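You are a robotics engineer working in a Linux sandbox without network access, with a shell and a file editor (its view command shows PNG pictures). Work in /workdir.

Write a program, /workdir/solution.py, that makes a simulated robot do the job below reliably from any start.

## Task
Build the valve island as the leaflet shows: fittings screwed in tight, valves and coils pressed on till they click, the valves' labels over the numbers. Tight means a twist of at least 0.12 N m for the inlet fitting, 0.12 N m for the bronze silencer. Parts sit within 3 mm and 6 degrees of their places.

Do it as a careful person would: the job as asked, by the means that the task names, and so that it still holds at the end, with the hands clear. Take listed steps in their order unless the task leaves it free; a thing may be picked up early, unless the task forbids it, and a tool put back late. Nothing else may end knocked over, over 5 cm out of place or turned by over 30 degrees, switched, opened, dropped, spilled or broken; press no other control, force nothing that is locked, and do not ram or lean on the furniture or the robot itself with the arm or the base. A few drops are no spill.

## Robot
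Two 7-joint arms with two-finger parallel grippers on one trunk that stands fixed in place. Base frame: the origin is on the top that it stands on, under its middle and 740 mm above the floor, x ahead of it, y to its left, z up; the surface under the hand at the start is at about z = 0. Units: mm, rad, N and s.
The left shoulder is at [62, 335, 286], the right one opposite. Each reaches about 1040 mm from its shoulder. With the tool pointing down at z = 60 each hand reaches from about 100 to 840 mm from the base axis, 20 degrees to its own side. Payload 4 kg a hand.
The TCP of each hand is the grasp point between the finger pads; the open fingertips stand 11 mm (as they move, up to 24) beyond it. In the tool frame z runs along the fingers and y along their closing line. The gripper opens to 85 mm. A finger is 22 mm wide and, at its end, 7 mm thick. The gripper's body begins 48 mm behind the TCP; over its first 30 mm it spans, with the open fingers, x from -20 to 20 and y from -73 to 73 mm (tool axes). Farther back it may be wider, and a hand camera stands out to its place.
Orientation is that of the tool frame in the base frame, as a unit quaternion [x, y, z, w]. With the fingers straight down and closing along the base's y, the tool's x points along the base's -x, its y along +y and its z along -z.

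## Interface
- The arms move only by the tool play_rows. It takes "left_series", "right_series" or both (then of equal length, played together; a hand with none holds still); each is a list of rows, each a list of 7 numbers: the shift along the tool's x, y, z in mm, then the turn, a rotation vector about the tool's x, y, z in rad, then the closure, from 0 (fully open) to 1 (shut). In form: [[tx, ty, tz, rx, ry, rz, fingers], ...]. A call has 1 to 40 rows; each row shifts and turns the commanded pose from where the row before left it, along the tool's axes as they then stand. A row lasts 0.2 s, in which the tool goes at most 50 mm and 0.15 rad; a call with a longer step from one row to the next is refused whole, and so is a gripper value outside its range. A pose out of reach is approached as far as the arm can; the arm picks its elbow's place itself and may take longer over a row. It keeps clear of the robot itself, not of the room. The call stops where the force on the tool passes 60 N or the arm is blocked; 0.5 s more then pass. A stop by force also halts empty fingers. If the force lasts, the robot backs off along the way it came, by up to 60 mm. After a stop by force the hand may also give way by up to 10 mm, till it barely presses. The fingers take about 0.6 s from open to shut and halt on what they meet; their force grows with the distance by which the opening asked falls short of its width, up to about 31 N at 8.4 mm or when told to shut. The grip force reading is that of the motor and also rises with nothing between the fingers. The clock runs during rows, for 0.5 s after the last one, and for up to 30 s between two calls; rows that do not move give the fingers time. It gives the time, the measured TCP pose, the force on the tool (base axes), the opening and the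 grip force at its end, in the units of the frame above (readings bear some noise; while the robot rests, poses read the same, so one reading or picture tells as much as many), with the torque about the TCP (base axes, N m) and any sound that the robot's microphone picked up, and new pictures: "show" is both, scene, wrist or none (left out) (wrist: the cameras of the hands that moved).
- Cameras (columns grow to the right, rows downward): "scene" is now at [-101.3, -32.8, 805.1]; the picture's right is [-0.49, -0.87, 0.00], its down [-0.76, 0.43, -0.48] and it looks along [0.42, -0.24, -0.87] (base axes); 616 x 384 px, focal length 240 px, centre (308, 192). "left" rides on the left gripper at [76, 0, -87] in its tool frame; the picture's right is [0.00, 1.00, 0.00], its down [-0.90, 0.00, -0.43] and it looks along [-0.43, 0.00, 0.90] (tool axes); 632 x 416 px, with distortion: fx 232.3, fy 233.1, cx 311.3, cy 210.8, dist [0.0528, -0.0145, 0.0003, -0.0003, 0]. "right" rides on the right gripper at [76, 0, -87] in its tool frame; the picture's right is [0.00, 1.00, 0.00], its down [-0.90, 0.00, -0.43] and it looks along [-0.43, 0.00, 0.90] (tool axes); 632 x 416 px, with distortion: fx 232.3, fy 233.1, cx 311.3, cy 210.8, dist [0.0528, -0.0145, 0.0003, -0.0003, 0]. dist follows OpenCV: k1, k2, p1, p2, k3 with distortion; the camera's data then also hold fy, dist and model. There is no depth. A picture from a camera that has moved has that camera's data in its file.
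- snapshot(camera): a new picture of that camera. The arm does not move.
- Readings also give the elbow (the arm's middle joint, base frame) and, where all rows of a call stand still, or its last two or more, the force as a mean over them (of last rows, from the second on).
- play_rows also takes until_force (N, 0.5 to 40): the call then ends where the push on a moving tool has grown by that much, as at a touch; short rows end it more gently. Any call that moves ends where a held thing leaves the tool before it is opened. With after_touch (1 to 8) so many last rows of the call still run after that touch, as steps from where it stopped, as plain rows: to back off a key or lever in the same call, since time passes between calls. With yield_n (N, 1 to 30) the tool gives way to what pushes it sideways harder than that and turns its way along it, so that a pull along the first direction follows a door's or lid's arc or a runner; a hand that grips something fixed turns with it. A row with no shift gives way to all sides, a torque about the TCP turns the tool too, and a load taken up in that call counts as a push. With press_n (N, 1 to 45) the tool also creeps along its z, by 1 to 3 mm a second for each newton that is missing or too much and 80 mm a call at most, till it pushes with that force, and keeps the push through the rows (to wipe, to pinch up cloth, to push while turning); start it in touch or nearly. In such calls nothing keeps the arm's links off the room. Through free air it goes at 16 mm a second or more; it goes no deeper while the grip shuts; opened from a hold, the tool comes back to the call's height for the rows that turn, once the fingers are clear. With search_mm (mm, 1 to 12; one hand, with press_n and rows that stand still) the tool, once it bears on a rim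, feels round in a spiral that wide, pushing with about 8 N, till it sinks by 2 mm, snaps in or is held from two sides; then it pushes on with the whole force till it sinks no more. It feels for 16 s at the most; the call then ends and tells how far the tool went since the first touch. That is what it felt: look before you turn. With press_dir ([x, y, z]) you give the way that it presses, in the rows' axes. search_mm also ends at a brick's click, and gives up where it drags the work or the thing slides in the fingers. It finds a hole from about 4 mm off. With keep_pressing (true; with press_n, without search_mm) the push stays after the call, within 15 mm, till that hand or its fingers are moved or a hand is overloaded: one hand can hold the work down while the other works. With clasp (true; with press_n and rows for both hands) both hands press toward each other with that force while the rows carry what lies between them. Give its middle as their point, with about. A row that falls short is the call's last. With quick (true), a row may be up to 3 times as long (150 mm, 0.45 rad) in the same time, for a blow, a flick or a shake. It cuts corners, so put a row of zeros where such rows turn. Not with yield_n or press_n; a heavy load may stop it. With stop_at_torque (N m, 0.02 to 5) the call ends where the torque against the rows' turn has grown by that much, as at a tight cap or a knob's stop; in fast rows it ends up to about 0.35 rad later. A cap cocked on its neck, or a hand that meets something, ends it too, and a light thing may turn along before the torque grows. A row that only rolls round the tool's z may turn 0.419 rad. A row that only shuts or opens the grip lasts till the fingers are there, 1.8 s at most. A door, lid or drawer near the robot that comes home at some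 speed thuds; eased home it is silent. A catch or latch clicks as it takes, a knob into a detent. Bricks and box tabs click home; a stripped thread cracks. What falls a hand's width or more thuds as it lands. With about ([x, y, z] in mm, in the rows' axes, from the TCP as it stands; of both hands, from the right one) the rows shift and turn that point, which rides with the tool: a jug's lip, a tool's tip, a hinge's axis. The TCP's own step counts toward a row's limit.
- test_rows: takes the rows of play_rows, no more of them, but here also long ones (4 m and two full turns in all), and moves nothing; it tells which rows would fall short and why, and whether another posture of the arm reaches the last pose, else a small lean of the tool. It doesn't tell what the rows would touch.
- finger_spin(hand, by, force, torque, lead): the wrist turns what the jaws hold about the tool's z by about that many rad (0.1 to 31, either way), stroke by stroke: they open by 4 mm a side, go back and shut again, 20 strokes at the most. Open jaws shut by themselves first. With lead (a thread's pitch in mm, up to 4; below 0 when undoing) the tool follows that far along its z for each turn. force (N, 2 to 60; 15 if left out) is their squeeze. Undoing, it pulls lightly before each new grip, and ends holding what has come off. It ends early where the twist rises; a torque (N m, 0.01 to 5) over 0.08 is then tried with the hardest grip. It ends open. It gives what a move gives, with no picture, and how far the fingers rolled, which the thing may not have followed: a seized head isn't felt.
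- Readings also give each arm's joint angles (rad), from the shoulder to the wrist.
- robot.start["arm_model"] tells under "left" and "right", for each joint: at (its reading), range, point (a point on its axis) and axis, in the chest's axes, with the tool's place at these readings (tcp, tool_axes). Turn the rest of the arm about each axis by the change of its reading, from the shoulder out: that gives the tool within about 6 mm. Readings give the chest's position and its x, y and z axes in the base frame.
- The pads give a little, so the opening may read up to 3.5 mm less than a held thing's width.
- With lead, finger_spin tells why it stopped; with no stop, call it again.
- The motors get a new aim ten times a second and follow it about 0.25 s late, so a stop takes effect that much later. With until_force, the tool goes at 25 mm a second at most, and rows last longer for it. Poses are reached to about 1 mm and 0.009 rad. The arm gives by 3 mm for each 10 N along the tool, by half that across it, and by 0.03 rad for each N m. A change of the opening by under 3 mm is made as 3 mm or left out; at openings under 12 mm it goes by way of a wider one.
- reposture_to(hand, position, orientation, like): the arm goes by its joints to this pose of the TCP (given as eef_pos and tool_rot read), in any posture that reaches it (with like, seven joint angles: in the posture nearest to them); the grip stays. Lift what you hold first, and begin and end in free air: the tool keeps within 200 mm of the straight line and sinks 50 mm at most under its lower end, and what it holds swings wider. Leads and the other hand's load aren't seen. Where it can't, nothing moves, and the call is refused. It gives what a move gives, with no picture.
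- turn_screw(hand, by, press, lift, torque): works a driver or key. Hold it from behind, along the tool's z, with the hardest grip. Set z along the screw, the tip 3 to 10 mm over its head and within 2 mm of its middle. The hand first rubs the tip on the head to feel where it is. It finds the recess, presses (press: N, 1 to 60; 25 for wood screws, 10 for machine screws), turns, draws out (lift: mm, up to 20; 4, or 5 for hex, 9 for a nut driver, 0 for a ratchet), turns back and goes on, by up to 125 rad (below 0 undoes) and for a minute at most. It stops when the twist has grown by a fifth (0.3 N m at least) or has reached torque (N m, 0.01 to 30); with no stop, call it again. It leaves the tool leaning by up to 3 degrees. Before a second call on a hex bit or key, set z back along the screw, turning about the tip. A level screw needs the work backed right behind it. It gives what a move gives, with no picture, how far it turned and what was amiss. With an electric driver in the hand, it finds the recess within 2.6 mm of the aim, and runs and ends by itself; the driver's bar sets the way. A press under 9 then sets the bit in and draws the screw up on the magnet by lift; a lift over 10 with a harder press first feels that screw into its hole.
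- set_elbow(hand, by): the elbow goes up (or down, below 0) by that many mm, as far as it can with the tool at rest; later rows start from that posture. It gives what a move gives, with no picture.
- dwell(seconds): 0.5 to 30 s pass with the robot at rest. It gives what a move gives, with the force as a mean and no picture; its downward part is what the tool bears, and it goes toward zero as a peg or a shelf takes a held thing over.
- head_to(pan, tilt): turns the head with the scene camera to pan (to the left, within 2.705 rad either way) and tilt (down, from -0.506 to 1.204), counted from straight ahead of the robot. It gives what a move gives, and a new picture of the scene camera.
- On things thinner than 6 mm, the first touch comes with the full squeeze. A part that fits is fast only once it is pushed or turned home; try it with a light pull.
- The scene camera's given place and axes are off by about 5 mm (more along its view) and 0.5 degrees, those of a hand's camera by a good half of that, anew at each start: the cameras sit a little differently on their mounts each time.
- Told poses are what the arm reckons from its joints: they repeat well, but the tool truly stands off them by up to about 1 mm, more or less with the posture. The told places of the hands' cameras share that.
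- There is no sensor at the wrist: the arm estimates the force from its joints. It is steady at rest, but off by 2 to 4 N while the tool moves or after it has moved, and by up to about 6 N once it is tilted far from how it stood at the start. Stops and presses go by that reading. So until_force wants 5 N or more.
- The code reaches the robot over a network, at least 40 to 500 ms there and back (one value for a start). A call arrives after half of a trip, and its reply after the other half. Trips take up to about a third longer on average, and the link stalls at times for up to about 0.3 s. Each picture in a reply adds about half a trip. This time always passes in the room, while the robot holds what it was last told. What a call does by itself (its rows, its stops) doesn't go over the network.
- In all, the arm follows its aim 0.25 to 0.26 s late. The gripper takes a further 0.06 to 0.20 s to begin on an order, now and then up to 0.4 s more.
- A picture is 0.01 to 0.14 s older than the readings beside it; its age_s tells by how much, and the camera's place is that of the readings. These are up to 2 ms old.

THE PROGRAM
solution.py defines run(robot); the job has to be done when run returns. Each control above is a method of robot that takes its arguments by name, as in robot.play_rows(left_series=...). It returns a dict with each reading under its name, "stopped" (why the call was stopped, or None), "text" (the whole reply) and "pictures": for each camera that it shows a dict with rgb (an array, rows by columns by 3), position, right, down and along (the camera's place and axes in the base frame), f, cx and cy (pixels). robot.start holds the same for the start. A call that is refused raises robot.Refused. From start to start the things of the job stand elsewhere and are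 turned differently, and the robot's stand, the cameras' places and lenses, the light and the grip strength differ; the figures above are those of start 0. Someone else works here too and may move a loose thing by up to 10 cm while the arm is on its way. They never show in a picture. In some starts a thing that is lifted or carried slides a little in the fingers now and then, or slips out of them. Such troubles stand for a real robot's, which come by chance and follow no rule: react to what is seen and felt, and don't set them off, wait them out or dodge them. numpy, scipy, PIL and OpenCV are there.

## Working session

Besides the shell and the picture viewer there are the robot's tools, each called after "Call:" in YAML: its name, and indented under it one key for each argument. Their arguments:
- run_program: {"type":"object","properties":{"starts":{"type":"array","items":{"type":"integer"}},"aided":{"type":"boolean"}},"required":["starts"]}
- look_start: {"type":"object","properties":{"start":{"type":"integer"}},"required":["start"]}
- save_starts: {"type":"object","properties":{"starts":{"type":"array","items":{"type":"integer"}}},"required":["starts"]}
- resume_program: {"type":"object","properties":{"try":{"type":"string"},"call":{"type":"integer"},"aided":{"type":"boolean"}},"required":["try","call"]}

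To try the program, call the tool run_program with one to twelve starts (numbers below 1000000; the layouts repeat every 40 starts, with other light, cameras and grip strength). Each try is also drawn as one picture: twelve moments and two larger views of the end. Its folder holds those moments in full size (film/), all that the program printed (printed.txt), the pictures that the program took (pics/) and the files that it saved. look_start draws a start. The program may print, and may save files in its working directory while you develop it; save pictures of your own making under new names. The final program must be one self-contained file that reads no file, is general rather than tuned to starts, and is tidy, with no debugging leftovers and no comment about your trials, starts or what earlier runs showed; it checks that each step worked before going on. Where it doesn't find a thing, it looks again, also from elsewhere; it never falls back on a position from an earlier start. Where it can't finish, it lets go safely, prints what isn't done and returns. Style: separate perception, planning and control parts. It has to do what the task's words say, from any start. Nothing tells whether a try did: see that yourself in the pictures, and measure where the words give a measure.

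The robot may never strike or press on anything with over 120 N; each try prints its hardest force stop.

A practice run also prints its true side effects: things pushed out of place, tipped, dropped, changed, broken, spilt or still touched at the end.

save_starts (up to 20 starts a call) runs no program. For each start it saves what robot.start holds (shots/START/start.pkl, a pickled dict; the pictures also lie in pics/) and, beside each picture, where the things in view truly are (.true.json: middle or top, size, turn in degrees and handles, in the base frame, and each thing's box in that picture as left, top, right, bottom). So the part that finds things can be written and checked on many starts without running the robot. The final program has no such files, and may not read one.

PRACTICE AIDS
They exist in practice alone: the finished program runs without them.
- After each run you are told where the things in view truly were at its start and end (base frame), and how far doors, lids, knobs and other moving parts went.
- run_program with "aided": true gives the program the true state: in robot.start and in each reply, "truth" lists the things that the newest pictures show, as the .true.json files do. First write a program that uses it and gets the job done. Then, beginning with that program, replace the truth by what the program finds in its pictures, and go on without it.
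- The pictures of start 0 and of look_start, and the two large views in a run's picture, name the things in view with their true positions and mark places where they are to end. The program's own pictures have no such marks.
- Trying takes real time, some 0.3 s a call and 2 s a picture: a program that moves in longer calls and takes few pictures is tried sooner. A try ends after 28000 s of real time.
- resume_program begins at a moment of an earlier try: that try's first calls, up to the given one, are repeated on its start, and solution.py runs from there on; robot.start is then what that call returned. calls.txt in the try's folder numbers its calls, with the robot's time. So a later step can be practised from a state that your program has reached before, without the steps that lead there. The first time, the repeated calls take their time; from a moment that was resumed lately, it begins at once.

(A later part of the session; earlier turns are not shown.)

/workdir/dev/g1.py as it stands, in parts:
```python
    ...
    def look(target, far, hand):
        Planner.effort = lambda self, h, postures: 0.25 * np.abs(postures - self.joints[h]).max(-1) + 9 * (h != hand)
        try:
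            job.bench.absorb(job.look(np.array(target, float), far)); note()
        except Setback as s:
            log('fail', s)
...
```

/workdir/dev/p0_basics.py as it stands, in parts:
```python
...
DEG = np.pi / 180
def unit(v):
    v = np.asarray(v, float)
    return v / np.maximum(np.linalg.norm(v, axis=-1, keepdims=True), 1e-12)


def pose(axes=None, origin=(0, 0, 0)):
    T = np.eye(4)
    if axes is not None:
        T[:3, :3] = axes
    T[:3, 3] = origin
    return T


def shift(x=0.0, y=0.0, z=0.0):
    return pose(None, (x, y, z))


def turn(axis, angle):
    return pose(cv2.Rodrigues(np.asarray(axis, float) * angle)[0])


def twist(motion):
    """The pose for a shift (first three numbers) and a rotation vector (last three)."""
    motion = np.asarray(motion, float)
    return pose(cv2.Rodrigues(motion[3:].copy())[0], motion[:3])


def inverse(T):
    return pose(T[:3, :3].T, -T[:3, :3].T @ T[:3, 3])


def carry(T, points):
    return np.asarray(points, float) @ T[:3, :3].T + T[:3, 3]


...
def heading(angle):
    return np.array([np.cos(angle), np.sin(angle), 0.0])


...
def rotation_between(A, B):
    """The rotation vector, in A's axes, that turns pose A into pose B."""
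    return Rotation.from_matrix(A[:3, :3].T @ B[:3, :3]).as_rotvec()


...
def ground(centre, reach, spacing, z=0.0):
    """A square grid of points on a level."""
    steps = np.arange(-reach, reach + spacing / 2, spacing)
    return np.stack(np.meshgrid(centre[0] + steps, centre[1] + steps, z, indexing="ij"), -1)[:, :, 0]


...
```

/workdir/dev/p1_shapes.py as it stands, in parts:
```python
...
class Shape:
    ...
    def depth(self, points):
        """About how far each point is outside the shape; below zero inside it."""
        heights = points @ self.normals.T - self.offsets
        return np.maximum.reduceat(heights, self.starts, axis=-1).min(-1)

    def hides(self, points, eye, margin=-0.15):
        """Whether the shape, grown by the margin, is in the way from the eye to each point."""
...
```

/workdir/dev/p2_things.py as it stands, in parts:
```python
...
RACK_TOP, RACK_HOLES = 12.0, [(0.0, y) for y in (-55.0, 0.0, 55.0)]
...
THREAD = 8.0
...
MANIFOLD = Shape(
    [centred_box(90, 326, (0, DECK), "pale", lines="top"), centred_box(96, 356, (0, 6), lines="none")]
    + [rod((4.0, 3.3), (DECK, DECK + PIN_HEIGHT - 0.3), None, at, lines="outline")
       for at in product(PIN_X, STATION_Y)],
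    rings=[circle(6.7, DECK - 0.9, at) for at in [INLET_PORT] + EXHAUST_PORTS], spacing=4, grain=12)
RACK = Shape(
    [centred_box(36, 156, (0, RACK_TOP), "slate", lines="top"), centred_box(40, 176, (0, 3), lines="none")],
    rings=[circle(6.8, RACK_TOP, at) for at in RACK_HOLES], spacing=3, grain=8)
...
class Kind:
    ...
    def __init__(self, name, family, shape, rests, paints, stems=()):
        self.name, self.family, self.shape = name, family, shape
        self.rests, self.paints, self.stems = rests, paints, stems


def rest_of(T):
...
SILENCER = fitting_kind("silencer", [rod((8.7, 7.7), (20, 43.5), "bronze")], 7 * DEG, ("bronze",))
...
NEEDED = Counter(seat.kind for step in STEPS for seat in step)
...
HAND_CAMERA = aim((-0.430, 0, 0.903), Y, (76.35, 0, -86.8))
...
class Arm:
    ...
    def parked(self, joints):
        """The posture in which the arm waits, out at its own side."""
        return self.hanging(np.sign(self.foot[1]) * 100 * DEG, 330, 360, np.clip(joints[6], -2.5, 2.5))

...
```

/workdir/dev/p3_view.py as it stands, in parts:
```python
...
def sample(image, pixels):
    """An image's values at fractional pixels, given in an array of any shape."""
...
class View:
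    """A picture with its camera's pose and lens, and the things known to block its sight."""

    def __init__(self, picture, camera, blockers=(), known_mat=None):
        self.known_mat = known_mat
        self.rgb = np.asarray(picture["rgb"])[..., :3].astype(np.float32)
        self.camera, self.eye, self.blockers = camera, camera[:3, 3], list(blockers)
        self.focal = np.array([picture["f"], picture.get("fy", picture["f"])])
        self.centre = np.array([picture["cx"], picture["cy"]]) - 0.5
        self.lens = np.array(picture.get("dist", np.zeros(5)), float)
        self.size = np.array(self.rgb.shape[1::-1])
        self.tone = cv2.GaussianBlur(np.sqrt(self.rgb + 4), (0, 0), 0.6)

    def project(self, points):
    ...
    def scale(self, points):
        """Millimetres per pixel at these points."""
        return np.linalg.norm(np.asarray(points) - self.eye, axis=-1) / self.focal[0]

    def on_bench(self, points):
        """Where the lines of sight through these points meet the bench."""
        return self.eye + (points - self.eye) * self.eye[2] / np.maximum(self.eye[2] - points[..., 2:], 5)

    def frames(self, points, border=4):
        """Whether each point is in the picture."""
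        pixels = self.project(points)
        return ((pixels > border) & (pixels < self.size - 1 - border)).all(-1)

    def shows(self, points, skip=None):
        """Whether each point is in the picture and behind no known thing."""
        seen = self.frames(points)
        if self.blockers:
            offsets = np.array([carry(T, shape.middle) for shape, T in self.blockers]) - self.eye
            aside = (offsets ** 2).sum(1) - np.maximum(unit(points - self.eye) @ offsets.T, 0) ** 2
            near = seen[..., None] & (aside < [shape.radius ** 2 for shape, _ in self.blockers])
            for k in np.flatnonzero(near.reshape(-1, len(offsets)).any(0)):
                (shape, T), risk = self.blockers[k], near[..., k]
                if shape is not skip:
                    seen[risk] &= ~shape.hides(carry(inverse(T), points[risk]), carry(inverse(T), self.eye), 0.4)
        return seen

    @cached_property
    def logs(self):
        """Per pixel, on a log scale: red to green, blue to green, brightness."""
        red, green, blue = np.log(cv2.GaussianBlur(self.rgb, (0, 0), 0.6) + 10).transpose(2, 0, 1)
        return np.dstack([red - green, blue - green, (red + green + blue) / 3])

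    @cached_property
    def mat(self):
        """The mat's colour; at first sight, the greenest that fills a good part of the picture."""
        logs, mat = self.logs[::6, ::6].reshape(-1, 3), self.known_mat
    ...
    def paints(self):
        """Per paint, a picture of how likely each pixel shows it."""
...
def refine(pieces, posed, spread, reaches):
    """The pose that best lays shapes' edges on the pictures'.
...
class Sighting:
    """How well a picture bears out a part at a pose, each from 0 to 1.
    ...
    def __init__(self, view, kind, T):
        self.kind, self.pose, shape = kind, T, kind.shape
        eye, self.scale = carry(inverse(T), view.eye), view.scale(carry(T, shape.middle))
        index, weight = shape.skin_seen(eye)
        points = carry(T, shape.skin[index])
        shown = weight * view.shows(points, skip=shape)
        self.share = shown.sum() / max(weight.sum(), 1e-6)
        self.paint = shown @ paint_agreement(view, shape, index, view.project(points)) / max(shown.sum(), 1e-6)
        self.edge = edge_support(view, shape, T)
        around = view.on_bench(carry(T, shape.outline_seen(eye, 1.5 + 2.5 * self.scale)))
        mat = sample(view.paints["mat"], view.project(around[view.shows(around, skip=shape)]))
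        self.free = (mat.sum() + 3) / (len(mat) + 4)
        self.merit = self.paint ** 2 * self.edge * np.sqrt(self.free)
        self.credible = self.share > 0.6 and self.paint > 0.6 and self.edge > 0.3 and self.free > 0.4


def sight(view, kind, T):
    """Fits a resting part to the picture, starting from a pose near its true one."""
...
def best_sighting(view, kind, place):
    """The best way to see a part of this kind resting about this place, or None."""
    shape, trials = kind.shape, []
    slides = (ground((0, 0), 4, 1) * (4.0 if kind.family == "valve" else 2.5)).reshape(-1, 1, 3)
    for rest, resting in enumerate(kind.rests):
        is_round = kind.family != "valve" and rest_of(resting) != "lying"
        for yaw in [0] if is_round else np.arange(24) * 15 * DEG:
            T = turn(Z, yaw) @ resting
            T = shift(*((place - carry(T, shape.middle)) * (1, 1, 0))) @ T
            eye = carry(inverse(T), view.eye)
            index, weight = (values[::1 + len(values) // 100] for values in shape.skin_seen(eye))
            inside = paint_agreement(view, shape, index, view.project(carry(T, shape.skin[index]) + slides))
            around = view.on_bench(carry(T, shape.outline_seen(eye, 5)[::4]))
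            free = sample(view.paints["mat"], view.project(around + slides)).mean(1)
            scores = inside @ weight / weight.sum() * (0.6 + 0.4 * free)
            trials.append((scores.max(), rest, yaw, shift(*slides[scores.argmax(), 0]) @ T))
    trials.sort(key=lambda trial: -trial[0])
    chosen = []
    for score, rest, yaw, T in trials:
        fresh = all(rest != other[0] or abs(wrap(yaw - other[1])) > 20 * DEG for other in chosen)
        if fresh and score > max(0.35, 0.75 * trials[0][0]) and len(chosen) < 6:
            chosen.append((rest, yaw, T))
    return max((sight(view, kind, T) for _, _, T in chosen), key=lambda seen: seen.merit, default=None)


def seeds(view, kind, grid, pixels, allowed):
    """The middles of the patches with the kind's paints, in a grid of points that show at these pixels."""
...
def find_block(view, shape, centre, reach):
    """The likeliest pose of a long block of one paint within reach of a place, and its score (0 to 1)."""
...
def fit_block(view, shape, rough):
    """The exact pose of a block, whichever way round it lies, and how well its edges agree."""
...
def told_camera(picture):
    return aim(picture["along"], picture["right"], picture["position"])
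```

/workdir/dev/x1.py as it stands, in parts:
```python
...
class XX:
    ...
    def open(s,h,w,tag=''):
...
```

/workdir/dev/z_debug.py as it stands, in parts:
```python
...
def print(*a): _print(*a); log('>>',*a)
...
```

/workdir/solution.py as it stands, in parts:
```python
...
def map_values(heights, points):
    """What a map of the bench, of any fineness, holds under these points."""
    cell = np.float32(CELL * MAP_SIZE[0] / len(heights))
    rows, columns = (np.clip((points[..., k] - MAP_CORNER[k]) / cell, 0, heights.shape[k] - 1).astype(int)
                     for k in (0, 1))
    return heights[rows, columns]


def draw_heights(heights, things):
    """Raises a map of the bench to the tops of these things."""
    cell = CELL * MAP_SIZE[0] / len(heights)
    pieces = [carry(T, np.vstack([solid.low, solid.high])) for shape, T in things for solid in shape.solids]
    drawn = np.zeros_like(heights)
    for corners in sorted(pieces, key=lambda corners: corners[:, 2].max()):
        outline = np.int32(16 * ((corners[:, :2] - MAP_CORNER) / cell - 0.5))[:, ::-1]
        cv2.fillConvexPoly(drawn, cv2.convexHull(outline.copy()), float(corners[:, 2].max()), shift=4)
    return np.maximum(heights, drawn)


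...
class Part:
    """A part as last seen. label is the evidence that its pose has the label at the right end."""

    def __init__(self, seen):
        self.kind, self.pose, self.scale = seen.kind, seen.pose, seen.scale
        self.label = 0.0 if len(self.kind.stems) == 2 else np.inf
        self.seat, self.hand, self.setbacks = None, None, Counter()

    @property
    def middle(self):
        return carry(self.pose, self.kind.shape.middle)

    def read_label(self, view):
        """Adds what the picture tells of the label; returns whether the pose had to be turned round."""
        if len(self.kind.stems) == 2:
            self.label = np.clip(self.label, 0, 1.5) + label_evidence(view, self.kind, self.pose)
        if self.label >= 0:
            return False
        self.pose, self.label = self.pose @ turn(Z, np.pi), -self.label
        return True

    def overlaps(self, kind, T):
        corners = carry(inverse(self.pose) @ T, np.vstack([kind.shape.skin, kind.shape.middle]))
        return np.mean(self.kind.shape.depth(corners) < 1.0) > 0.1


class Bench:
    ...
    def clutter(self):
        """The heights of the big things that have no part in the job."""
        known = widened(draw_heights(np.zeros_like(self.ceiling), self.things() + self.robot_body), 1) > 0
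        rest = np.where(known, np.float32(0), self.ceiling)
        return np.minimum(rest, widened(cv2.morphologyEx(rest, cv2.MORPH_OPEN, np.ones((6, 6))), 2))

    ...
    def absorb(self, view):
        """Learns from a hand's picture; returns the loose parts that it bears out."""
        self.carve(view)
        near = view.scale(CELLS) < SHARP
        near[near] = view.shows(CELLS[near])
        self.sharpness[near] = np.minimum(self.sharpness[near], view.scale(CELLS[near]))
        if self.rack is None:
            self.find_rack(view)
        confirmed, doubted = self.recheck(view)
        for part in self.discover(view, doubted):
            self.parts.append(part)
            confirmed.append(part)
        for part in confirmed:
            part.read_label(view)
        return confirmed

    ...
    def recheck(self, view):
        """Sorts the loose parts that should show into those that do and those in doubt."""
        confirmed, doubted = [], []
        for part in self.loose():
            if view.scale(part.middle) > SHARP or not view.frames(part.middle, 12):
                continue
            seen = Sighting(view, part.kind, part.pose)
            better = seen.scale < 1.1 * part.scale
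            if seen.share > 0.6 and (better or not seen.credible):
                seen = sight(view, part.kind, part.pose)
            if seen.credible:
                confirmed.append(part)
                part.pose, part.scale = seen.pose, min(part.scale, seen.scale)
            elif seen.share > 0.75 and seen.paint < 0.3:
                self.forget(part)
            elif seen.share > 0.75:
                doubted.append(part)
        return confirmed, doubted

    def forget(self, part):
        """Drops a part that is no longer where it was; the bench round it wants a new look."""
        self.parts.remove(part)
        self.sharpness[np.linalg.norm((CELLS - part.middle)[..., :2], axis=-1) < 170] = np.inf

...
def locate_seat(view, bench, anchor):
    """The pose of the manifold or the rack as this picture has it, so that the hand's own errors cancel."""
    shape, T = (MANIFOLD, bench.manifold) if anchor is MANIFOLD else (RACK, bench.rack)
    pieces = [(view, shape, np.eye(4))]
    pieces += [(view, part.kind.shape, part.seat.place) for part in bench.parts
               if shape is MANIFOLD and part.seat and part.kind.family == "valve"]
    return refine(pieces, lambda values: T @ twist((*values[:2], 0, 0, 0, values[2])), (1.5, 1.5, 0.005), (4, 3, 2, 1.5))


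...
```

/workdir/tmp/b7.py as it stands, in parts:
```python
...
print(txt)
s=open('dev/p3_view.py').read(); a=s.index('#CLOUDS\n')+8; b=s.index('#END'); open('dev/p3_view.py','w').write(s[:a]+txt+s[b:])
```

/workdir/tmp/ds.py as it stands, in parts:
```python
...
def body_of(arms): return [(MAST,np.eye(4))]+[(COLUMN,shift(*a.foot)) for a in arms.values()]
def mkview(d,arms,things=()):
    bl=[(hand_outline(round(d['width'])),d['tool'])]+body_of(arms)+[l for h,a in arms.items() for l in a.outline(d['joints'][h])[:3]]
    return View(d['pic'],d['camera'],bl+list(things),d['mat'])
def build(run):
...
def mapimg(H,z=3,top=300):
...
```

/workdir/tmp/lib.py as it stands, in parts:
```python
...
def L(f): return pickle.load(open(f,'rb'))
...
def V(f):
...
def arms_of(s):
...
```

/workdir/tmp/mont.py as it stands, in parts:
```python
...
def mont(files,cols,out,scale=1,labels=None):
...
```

```bash
cd /workdir; python3 - <<'E'
p='dev/p3_view.py'; s=open(p).read()
s=s.replace('''        self.credible = self.share > 0.6 and self.paint > 0.6 and self.edge > 0.3 and self.free > 0.4
''','''        self.credible = self.share > 0.5 and self.paint > 0.6 and self.edge > 0.27
        self.convincing = self.credible and self.share > 0.6 and self.free > 0.55 and self.merit > 0.18
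''')
s=s.replace('''    return max((sight(view, kind, T) for _, _, T in chosen), key=lambda seen: seen.merit, default=None)
''','''    best = best_of(sight(view, kind, T) for _, _, T in chosen)
    return polished(view, best) if best and best.credible else best


def polished(view, seen):
    """The best fit from starts all round a sighting."""
    nudges = [shift(*(seen.kind.shape.radius / 9 * heading(angle * DEG))) for angle in range(0, 360, 60)]
    return best_of([seen] + [sight(view, seen.kind, nudge @ seen.pose) for nudge in nudges])


def best_of(sightings):
    return max(filter(None, sightings), key=lambda seen: seen.merit, default=None)
''')
open(p,'w').write(s)
E
cat > dev/p4_bench.py <<'E'
# --- The bench as it is known ---------------------------------------------------------

CELL, MAP_CORNER, MAP_SIZE = 10.0, np.array([-400.0, -1100.0]), (140, 220)
CELLS = np.dstack([(np.indices(MAP_SIZE).transpose(1, 2, 0) + 0.5) * CELL + MAP_CORNER, np.zeros(MAP_SIZE)])
LEVELS, TALL = (25, 50, 80, 120, 170, 230), 290.0
SHARP = 1.75


def map_values(heights, points):
    """What a map of the bench, of any fineness, holds under these points."""
    cell = np.float32(CELL * MAP_SIZE[0] / len(heights))
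    rows, columns = (np.clip((points[..., k] - MAP_CORNER[k]) / cell, 0, heights.shape[k] - 1).astype(int)
                     for k in (0, 1))
    return heights[rows, columns]


def draw_heights(heights, things):
    """Raises a map of the bench to the tops of these things."""
    cell = CELL * MAP_SIZE[0] / len(heights)
    pieces = [carry(T, np.vstack([solid.low, solid.high])) for shape, T in things for solid in shape.solids]
    drawn = np.zeros_like(heights)
    for corners in sorted(pieces, key=lambda corners: corners[:, 2].max()):
        outline = np.int32(16 * ((corners[:, :2] - MAP_CORNER) / cell - 0.5))[:, ::-1]
        cv2.fillConvexPoly(drawn, cv2.convexHull(outline.copy()), float(corners[:, 2].max()), shift=4)
    return np.maximum(heights, drawn)


def widened(heights, cells):
    return cv2.dilate(heights, cv2.getStructuringElement(cv2.MORPH_ELLIPSE, (2 * cells + 1,) * 2))


def footprint(things, cells):
    """The cells under these things and within so many cells of them."""
    return widened(draw_heights(np.zeros(MAP_SIZE, np.float32), things), cells) > 0


def patches(mask, cells):
    """The parts of a map that are at least so many cells across."""
    core = cv2.erode(np.uint8(mask), np.ones((cells, cells)), anchor=(0, 0))
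    return cv2.dilate(core, np.ones((cells, cells)), anchor=(cells - 1, cells - 1)) > 0


def around(place, reach):
    return np.linalg.norm((CELLS - place)[..., :2], axis=-1) < reach


def shaded(heights, eye, points):
    """Whether anything in a map of heights may stand between the eye and each point."""
    shares = np.linspace(0, 1, 40)[:, None, None] * min(1, TALL / eye[2])
    way = points + shares * (eye - points)
    return (way[..., 2] < map_values(heights, way)).any(0)


class Part:
    """A part as last seen. label is the evidence that its pose has the label at the right end."""

    def __init__(self, seen):
        self.kind, self.pose, self.scale, self.merit = seen.kind, seen.pose, seen.scale, seen.merit
        self.label = 0.0 if self.kind.stems else np.inf
        self.seat, self.hand, self.grasp = None, None, None
        self.failures, self.label_looks = Counter(), 0

    @property
    def middle(self):
        return carry(self.pose, self.kind.shape.middle)

    def read_label(self, view):
        """Adds what the picture tells of a valve's ends; returns whether the pose had to be turned round."""
        if self.kind.stems:
            evidence = label_evidence if len(self.kind.stems) == 2 else stem_evidence
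            self.label = min(self.label, 1.5) + evidence(view, self.kind, self.pose)
        if self.label >= 0:
            return False
        self.pose, self.label = self.pose @ turn(Z, np.pi), -self.label
        return True

    def overlaps(self, kind, T):
        corners = carry(inverse(self.pose) @ T, np.vstack([kind.shape.skin, kind.shape.middle]))
        return np.mean(self.kind.shape.depth(corners) < 1.0) > 0.1


class Bench:
    """The manifold, the rack and the parts, and maps of the rest.

    For each cell, ceiling is how high anything there may stand, bare whether the mat showed
    there at the last look, seen whether any look is still good, and sharpness that look's mm per pixel.
    """

    def __init__(self, robot_body):
        self.robot_body = robot_body
        self.manifold, self.rack, self.parts = None, None, []
        self.ceiling = np.float32(TALL * (CELLS[..., 0] > 0))
        self.bare, self.seen = np.zeros(MAP_SIZE, bool), CELLS[..., 0] < 0
        self.sharpness = np.full(MAP_SIZE, np.inf)
        self.upset = False

    def fixtures(self):
        return [(shape, T) for shape, T in ((MANIFOLD, self.manifold), (RACK, self.rack)) if T is not None]

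    def things(self, without=None):
        return self.fixtures() + [(part.kind.shape, part.pose) for part in self.parts if part is not without]

    def loose(self, kind=None):
        return [part for part in self.parts if not (part.seat or part.hand) and kind in (None, part.kind)]

    def missing(self):
        return list(NEEDED - Counter(part.kind for part in self.parts))

    def open_seats(self, seats):
        return [seat for seat in seats if not any(part.seat is seat for part in self.parts)]

    def rack_places(self):
        """Where a fitting stands in each hole of the rack."""
        return [] if self.rack is None else [self.rack @ shift(*hole, RACK_TOP - THREAD) for hole in RACK_HOLES]

    def clutter(self):
        """The heights of the big things that have no part in the job."""
        rest = np.where(footprint(self.things() + self.robot_body, 1), np.float32(0), self.ceiling)
        levels = [np.float32(level * patches(rest >= level, 6)) for level in (*LEVELS, TALL)]
        return np.minimum(rest, widened(np.max(levels, 0), 2))

    def searched_area(self):
        """Where loose parts may lie: round the manifold, on the mat or not seen yet."""
        mat = cv2.morphologyEx(np.uint8(self.bare), cv2.MORPH_CLOSE, np.ones((9, 9))) > 0
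        near = (np.abs(carry(inverse(self.manifold), CELLS)[..., :2]) < (480, 620)).all(-1)
        return near & (mat & (self.clutter() == 0) | ~self.seen) & ~footprint(self.robot_body, 0)

    def strays(self):
        """Where something small lies that is not yet known."""
        if self.manifold is None:
            return np.zeros(MAP_SIZE, bool)
        unknown = (self.ceiling > 0) & self.searched_area() & ~footprint(self.things() + self.robot_body, 2)
        return patches(unknown, 2)

    def obstacles(self):
        """The heights of all that is not a known thing."""
        return np.maximum(self.clutter(), np.minimum(self.ceiling, 50) * self.strays())

    def carve(self, view):
        """Updates the maps. Where the mat shows behind a point, nothing stands as high as that point."""
        clear, covered = (change(view.paints["mat"], np.ones((3, 3))) for change in (cv2.erode, cv2.dilate))

        def shown(points):
            steep = unit(view.eye - points)[..., 2] > 0.25
            steep[steep] = view.shows(view.on_bench(points[steep]))
            return steep

        showing, pixels = shown(CELLS), view.project(CELLS)
        bare = showing & (sample(clear, pixels) > 0.6)
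        new = showing & self.bare & (sample(covered, pixels) < 0.15) & (view.scale(CELLS) < 4)
        new[new] = ~shaded(widened(self.clutter(), 1), view.eye, CELLS[new])
        self.upset |= patches(new, 6).any()
        self.bare, self.seen = (self.bare | bare) & ~new, self.seen | showing
        self.ceiling[new], self.ceiling[bare] = TALL, 0
        for level in LEVELS:
            higher = self.ceiling > level
            points = CELLS[higher] + level * Z
            free = (sample(clear, view.project(points)) > 0.6) & shown(points)
            self.ceiling[higher] = np.where(free, level, self.ceiling[higher])

    def absorb(self, view):
        """Learns from a hand's picture; returns the loose parts that it bears out."""
        view.things = self.things()
        if self.rack is None:
            self.find_rack(view)
        confirmed, doubted = self.recheck(view)
        view.things = self.fixtures() + [(part.kind.shape, part.pose) for part in self.parts if part not in doubted]
        self.carve(view)
        confirmed += self.discover(view, doubted)
        view.things = self.things()
        for part in confirmed:
            part.read_label(view)
        near = (view.scale(CELLS) < SHARP) & view.frames(CELLS, 20)
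        near[near] = view.shows(CELLS[near])
        self.sharpness[near] = np.minimum(self.sharpness[near], view.scale(CELLS[near]))
        return confirmed

    def find_rack(self, view):
        rough, score = find_block(view, RACK, view.eye, 300)
        if score > 0.7 and view.scale(rough[:3, 3]) < SHARP:
            T, support = fit_block(view, RACK, rough)
            self.rack = T if support > 0.52 else None

    def recheck(self, view):
        """Sorts the loose parts that should show into those that do and those in doubt."""
        confirmed, doubted = [], []
        for part in self.loose():
            if view.scale(part.middle) > SHARP or not view.frames(part.middle, 12):
                continue
            seen = Sighting(view, part.kind, part.pose)
            better = seen.scale < 1.1 * part.scale
            if seen.share > 0.5 and (better or not seen.credible):
                seen = sight(view, part.kind, part.pose)
            if seen.credible and better:
                seen = polished(view, seen) if seen.merit < 0.45 else seen
                part.pose, part.scale, part.merit = seen.pose, seen.scale, seen.merit
            if seen.credible:
                confirmed.append(part)
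            elif seen.share > 0.7 and seen.paint < 0.3:
                self.forget(part)
            elif seen.share > 0.7:
                doubted.append(part)
        return confirmed, doubted

    def forget(self, part):
        """Drops a part that is no longer where it was; the bench round it wants a new look."""
        self.parts.remove(part)
        region = around(part.middle, 150) & self.searched_area()
        self.sharpness[region], self.seen[region] = np.inf, False

    def lift(self, part):
        """Notes that the place where a part lay is free."""
        self.ceiling[footprint([(part.kind.shape, part.pose)], 2) & (self.clutter() == 0)] = 0

    def discover(self, view, doubted):
        """Looks for the parts that are missing or unsure, and drops the entries that they replace."""
        unsure = doubted + [part for part in self.loose() if part.merit < 0.25]
        known = [part for part in self.parts if part not in unsure and not part.hand]
        kinds = [kind for kind in NEEDED if kind in self.missing() + [part.kind for part in unsure]]
        if not kinds:
            return []
        view.things = self.fixtures() + [(part.kind.shape, part.pose) for part in self.parts if part not in unsure]
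        taken = draw_heights(np.zeros(np.multiply(MAP_SIZE, 2), np.float32),
                             self.fixtures() + [(part.kind.shape, part.pose) for part in known])
        grid = ground(view.eye, 360, 3, 14)
        allowed = ((view.scale(grid) < SHARP) & (map_values(taken, grid) == 0)
                   & map_values(self.searched_area(), grid))
        allowed[allowed] = view.shows(grid[allowed]) & ~shaded(self.clutter(), view.eye, grid[allowed])
        pixels = view.project(grid)
        sightings = [best_sighting(view, kind, seed) for kind in kinds
                     for seed in seeds(view, kind, grid, pixels, allowed)[:NEEDED[kind] + 2]]
        sightings += [sight(view, kind, place) for kind, place in product(kinds, self.rack_places())
                      if kind.family == "fitting" and view.scale(place[:3, 3]) < SHARP and view.frames(place[:3, 3])]
        found = []
        for seen in sorted((seen for seen in sightings if seen and seen.convincing), key=lambda seen: -seen.merit):
            rivals = [part for part in self.parts if not part.hand and part.overlaps(seen.kind, seen.pose)
                      or part.kind is seen.kind and NEEDED[seen.kind] == 1]
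            if all(part in doubted or part in unsure and part.merit < seen.merit for part in rivals):
                found.append(Part(seen))
                found[-1].failures = sum((part.failures for part in rivals), Counter())
                self.parts = [part for part in self.parts if part not in rivals] + found[-1:]
        return found


def locate_seat(view, bench, shape):
    """The pose of the manifold or the rack as this picture has it, so that the hand's own errors cancel."""
    T = bench.manifold if shape is MANIFOLD else bench.rack
    pieces = [(view, shape, np.eye(4))]
    pieces += [(view, part.kind.shape, part.seat.place) for part in bench.parts
               if shape is MANIFOLD and part.seat and part.kind.family == "valve"]
    return refine(pieces, lambda values: T @ twist((*values[:2], 0, 0, 0, values[2])),
                  (1.5, 1.5, 0.005), (4, 3, 2, 1.5))


def locate_in_hand(view, kind, tool, held):
    """Where a part is in the tool's frame now, if it has slid or tipped between the pads from where it was held.

    One picture tells little of its distance and its tilt, so a shift is put down to a slide
    along the fingers, and a slight tilt is left out.
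    """
    middle = carry(held, kind.shape.middle)

    def slid(values):
        return shift(*middle) @ twist(values) @ shift(*-middle) @ held

    def fitted(start):
        spread = (2.5, 0.3, 2.5, 0.01, 0.06, 0.01)
        return Sighting(view, kind, refine([(view, kind.shape, np.eye(4))], lambda values: tool @ slid(start + values),
                                           spread, (6, 4, 3, 2, 1.5, 1.2)))

    seen = fitted(np.zeros(6))
    if seen.edge < 0.55:
        other = best_of(fitted(np.array([x, 0, z, 0, tip * DEG, 0]))
                        for x, z, tip in product((-5, 0, 5), (0, 5), (-10, 0, 10)))
        seen = other if other.merit > 1.15 * seen.merit else seen
    moved = inverse(tool) @ seen.pose @ inverse(held)
    offset, tip = carry(moved, middle) - middle, rotation_between(np.eye(4), moved)[1]
    across = unit(np.cross(middle - HAND_CAMERA[:3, 3], Y))
    likely = across * (1, 0, 5)
    offset = likely * (offset @ across) / (likely @ across)
    return slid((*offset, 0, tip if abs(tip) > kind.tilt_doubt else 0, 0))


E
python3 - <<'E'
p='/workdir/dev/p3_view.py'; s=open(p).read()
s=s.replace('''    """A picture with its camera's pose and lens, and the things known to block its sight."""

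    def __init__(self, picture, camera, blockers=(), known_mat=None):
        self.known_mat = known_mat
''','''    """A picture with its camera's pose and lens.

    robot and things list the shapes, each with its pose, that are known to block its sight.
    """

    def __init__(self, picture, camera, robot=(), things=(), known_mat=None):
        self.robot, self.things, self.known_mat = list(robot), list(things), known_mat
''').replace("self.camera, self.eye, self.blockers = camera, camera[:3, 3], list(blockers)","self.camera, self.eye = camera, camera[:3, 3]")
a=s.index('        seen = self.frames(points)\n'); b=s.index('    @cached_property\n    def logs')
s=s[:a]+'''        seen, blockers = self.frames(points), [thing for thing in self.robot + self.things if thing[0] is not skip]
        if blockers:
            offsets = np.array([carry(T, shape.middle) for shape, T in blockers]) - self.eye
            aside = (offsets ** 2).sum(1) - np.maximum(unit(points - self.eye) @ offsets.T, 0) ** 2
            near = seen[..., None] & (aside < [shape.radius ** 2 for shape, _ in blockers])
            for k in np.flatnonzero(near.reshape(-1, len(offsets)).any(0)):
                (shape, T), risk = blockers[k], near[..., k]
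                seen[risk] &= ~shape.hides(carry(inverse(T), points[risk]), carry(inverse(T), self.eye), 0.4)
        return seen

'''+s[b:]
open(p,'w').write(s)
p='/workdir/dev/p2_things.py'; s=open(p).read()
s=s.replace('''        self.rests, self.paints, self.stems = rests, paints, stems
''','''        self.rests, self.paints, self.stems = rests, paints, stems
        self.tilt_doubt = (2 if family == "valve" else 4) * DEG
''')
open(p,'w').write(s)
E
sed -i "s/return View(d\['pic'\],d\['camera'\],bl+list(things),d\['mat'\])/return View(d['pic'],d['camera'],bl,things,d['mat'])/" tmp/ds.py
cat > tmp/b14.py <<'E'
import sys; sys.path.insert(0,'/workdir/tmp')
from ds import *
import json
R=L('tmp/ds.pkl')
def scene(run):
    f=sorted(glob.glob(run+'/pics/*_scene.json'))[-1]; j=json.load(open(f)); j['rgb']=cv2.imread(f[:-4]+'png')[...,::-1]; return j
def one(r):
    arms=arms_of(r['s']); b=Bench(body_of(arms)); t0=time.process_time(); o=''
    pic=scene(r['run']); d=V(r['fs'][0])
    b.carve(View(pic,told_camera(pic),b.robot_body+[l for h,a in arms.items() for l in a.outline(a.parked(d['joints'][h]))]))
    b.manifold=r['M']; ims=[mapimg(b.obstacles(),2)]
    for k,f in enumerate(r['fs']):
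        v=mkview(V(f),arms); b.absorb(v); o+='%d%s%s '%(len(b.parts),'' if b.rack is not None else 'r','U'*int(b.upset)); b.upset=False
    ims.append(mapimg(b.obstacles(),2)); bad=[]
    for p in b.parts:
        e=min([(np.linalg.norm((p.middle-t['c'])[:2]),p.pose[:3,2]@t['T'][:3,2]) for t in r['things'] if t['name']==p.kind.name],default=(99,0))
        if (e[0]>2.5 or e[1]<0.98) and not (p.kind is SILENCER and e[0]>20): bad.append((p.kind.name,p.middle.round().tolist(),round(e[0],1),round(e[1],2),round(p.merit,2)))
    print(r['s'],o,'cpu %.0f'%(time.process_time()-t0),[k.name for k in b.missing()],bad,[round(float(p.label),1) for p in b.parts if p.kind.stems],flush=True)
    return ims,b
from multiprocessing import Pool
cv2.setNumThreads(1)
def two(r): return one(r)[0]
if __name__=='__main__':
    A=Pool(2).map(two,R); mont([i[20:230] for a in A[:9] for i in a],4,'tmp/o.png',0.85)
E
time python3 tmp/b14.py 2>&1 | sed 's/np.float64//g'
```

```text
44 7r 8r 10r 13 14 14 14 14 14 16 16 16 15 16 16 17  cpu 25 ['coil'] [('blue valve', [365.0, 219.0, 10.0], (4.3), (1.0), (0.35)), ('coil', [412.0, 109.0, 11.0], (3.3), (1.0), (0.78)), ('coil', [326.0, 79.0, 11.0], (4.5), (1.0), (0.78)), ('red valve', [270.0, 238.0, 23.0], (6.9), (1.0), (0.29)), ('white valve', [520.0, 721.0, 23.0], (665.9), (0.0), (0.19))] [1.0, 0.0, 3.8, 2.5, 1.0, 0.3]
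40 0r 4r 11r 12 12 12 12 12 12 12 14 16 17 17 17 17 17 17  cpu 29 ['coil'] [] [1.0, 0.0, 2.0, 2.6, 3.8, 0.0]
45 5r 7r 9r 14 16 16 16 16 16 17 17 17 17 17 17 18 18  cpu 19 [] [('orange valve', [494.0, 357.0, 10.0], (5.4), (1.0), (0.32))] [2.5, 3.4, 3.9, 3.6, 2.0, 0.0]
41 7r 9r 13 14 14 14 14 14 14 14 17 17 18 18 18 18 18  cpu 20 [] [('coil', [280.0, -245.0, 11.0], (2.7), (1.0), (0.65)), ('green valve', [393.0, 387.0, 10.0], (2.7), (1.0), (0.59)), ('blue valve', [156.0, 160.0, 23.0], (3.0), (1.0), (0.23))] [3.8, 0.0, 3.8, 1.0, 1.0, 0.5]
47 2r 5r 9r 14 14 14 14 14 15 15 16 18 18 18 18 18 18 18  cpu 20 [] [('coil', [330.0, -704.0, 11.0], (3.1), (1.0), (0.74))] [0.0, 0.7, 1.8, 3.4, 1.0, 2.8]
53 7r 9r 10r 11 13 13 13 13 15 18 18 18 18 18 18 18 18  cpu 23 [] [('coil', [304.0, -262.0, 11.0], (3.4), (1.0), (0.69))] [2.2, 1.8, 0.0, 1.5, 1.5, 2.0]
52 10r 12r 13r 15 15 15 15 15 16 18 18 18 18 18 18 18 18  cpu 22 [] [('coil', [460.0, -180.0, 11.0], (2.9), (1.0), (0.49)), ('green valve', [220.0, 74.0, 10.0], (2.7), (1.0), (0.5)), ('coil', [355.0, -181.0, 11.0], (2.9), (1.0), (0.56))] [1.5, 4.1, 1.5, 0.0, 0.0, 3.4]
54 6r 8r 9r 14 14 14 14 14 14 15 17 17 16 16 16 17 17  cpu 18 ['coil'] [] [3.8, 4.2, 1.0, 3.5, 0.0, 0.0]
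55 8r 9r 10r 13 13 13 13 13 13 13 16 17 17 17 17 17 17 17  cpu 23 ['silencer'] [('coil', [100.0, -110.0, 11.0], (3.8), (1.0), (0.64))] [3.9, 0.0, 1.5, 1.5, 4.0, 3.6]
66 6r 6r 8r 12 15 15 15U 15 15 16 17 17 17 18 18 18 18  cpu 18 [] [('coil', [519.0, -335.0, 11.0], (4.3), (1.0), (0.77)), ('coil', [335.0, -339.0, 11.0], (2.8), (1.0), (0.8))] [0.0, 2.5, 1.7, 4.1, 3.8, 0.0]
real	1m59.291s
user	3m34.331s
sys	0m3.142s
```

View /workdir/tmp/o.png

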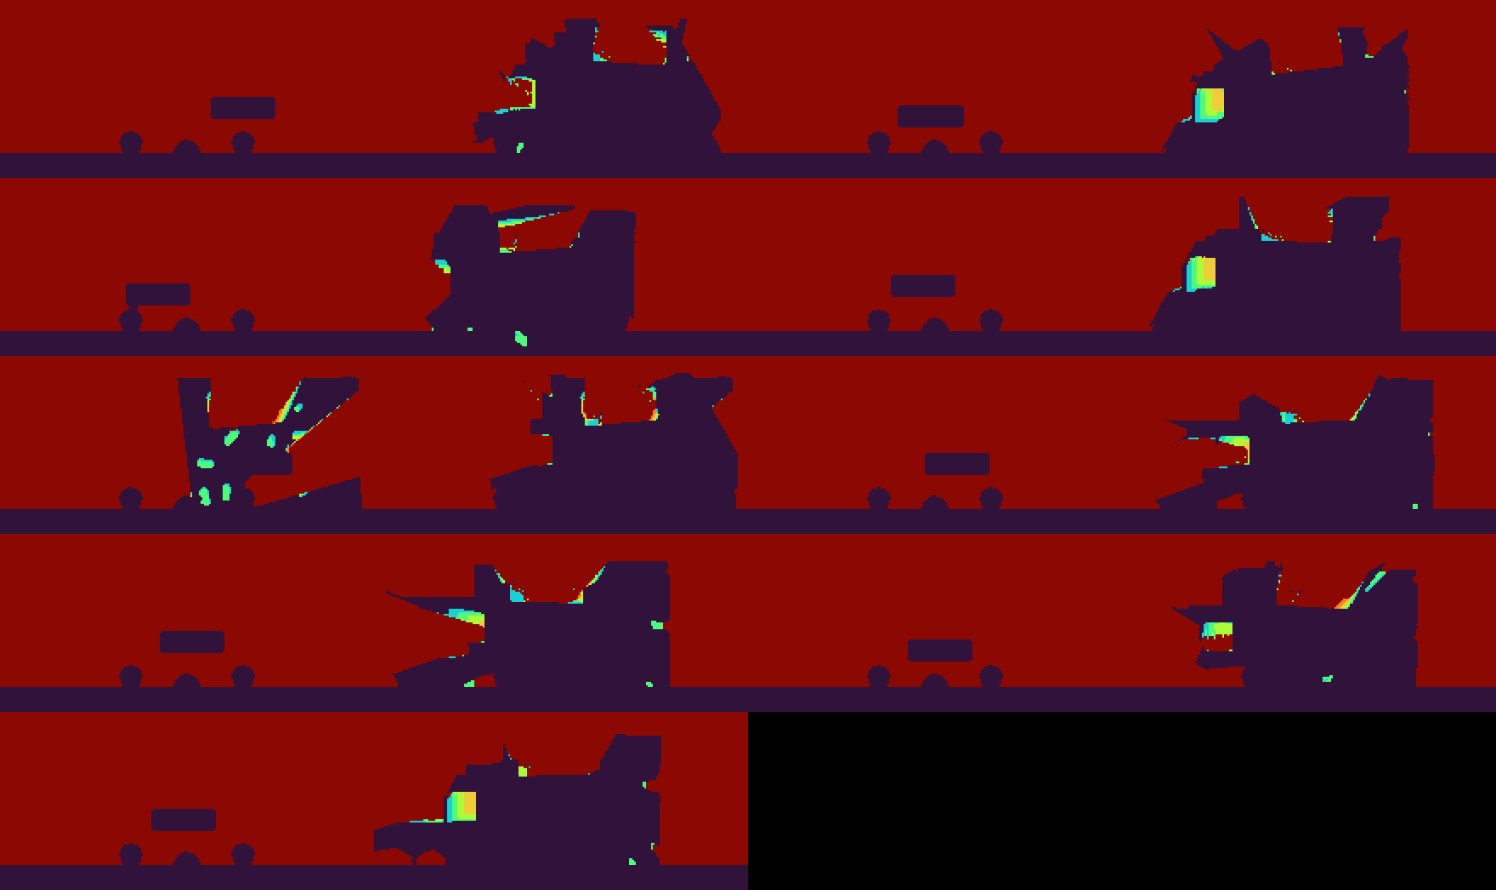

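```bash
cd /workdir && ls -la dev tmp | head -100 && cat build.sh && wc -l dev/*.py
```

```text
dev:
total 156
drwxr-xr-x 2 agent agent  4096 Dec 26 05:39 .
drwxr-xr-x 9 agent agent  4096 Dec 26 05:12 ..
-rw-r--r-- 1 agent agent  1483 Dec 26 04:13 e1.py
-rw-r--r-- 1 agent agent  2734 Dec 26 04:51 e2.py
-rw-r--r-- 1 agent agent  1828 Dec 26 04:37 e3.py
-rw-r--r-- 1 agent agent   360 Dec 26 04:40 e4.py
-rw-r--r-- 1 agent agent  1767 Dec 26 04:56 e5.py
-rw-r--r-- 1 agent agent  1417 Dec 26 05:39 g1.py
-rw-r--r-- 1 agent agent  2787 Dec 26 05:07 p0_basics.py
-rw-r--r-- 1 agent agent  7510 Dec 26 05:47 p1_shapes.py
-rw-r--r-- 1 agent agent 11643 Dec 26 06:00 p2_things.py
-rw-r--r-- 1 agent agent 20611 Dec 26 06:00 p3_view.py
-rw-r--r-- 1 agent agent 13895 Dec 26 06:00 p4_bench.py
-rw-r--r-- 1 agent agent 19101 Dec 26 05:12 p5_plan.py
-rw-r--r-- 1 agent agent  5309 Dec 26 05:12 p6_control.py
-rw-r--r-- 1 agent agent 13940 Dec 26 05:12 p7_job.py
-rw-r--r-- 1 agent agent  2289 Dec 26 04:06 x0.py
-rw-r--r-- 1 agent agent  4246 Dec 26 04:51 x1.py
-rw-r--r-- 1 agent agent  3200 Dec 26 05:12 z_debug.py

tmp:
total 7140
drwxr-xr-x 2 agent agent    4096 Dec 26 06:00 .
drwxr-xr-x 9 agent agent    4096 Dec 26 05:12 ..
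-rw-r--r-- 1 agent agent     768 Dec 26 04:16 a1.py
-rw-r--r-- 1 agent agent    1794 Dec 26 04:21 a2.py
-rw-r--r-- 1 agent agent     447 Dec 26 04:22 a3.py
-rw-r--r-- 1 agent agent    1936 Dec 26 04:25 a4.py
-rw-r--r-- 1 agent agent 3242815 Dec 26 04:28 a5.pkl
-rw-r--r-- 1 agent agent    2174 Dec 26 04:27 a5.py
-rw-r--r-- 1 agent agent    1591 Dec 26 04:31 a6.py
-rw-r--r-- 1 agent agent    2021 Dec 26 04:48 a7.py
-rw-r--r-- 1 agent agent     614 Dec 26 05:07 a8.py
-rw-r--r-- 1 agent agent     486 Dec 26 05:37 b1.py
-rw-r--r-- 1 agent agent    1021 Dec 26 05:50 b10.py
-rw-r--r-- 1 agent agent    1110 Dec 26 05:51 b11.py
-rw-r--r-- 1 agent agent     686 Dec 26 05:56 b12.py
-rw-r--r-- 1 agent agent    1136 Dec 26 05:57 b13.py
-rw-r--r-- 1 agent agent    1485 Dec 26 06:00 b14.py
-rw-r--r-- 1 agent agent     385 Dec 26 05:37 b2.py
-rw-r--r-- 1 agent agent     437 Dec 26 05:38 b3.py
-rw-r--r-- 1 agent agent     733 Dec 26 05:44 b4.py
-rw-r--r-- 1 agent agent     626 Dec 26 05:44 b5.py
-rw-r--r-- 1 agent agent    2071 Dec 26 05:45 b6.py
-rw-r--r-- 1 agent agent    2456 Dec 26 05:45 b7.py
-rw-r--r-- 1 agent agent    2406 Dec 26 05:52 b8.py
-rw-r--r-- 1 agent agent     558 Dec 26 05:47 b9.py
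-rw-r--r-- 1 agent agent    1962 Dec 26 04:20 ba.pkl
-rw-r--r-- 1 agent agent    3821 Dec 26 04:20 ba.py
-rw-r--r-- 1 agent agent 1931289 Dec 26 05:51 col.pkl
-rw-r--r-- 1 agent agent  623874 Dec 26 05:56 det.pkl
-rw-r--r-- 1 agent agent   55718 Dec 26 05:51 ds.pkl
-rw-r--r-- 1 agent agent    3350 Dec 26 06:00 ds.py
-rw-r--r-- 1 agent agent    2169 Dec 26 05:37 lib.py
-rw-r--r-- 1 agent agent  641173 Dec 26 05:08 m0.png
-rw-r--r-- 1 agent agent  595163 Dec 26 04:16 m1.png
-rw-r--r-- 1 agent agent    6602 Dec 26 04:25 manis.pkl
-rw-r--r-- 1 agent agent     781 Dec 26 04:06 mont.py
-rw-r--r-- 1 agent agent   72498 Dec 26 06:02 o.png
-rw-r--r-- 1 agent agent     748 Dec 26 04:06 truth.py
-rw-r--r-- 1 agent agent    1876 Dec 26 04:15 u.py
#!/bin/sh
# ./build.sh [debug]
cd /workdir
cat dev/p[0-9]*.py > solution.py
[ "$1" = debug ] && cat dev/z_debug.py >> solution.py
python3 -m py_compile solution.py
    31 dev/e1.py
    39 dev/e2.py
    24 dev/e3.py
     9 dev/e4.py
    23 dev/e5.py
    30 dev/g1.py
   105 dev/p0_basics.py
   139 dev/p1_shapes.py
   238 dev/p2_things.py
   387 dev/p3_view.py
   283 dev/p4_bench.py
   354 dev/p5_plan.py
   110 dev/p6_control.py
   296 dev/p7_job.py
    44 dev/x0.py
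    67 dev/x1.py
    49 dev/z_debug.py
  2228 total
```

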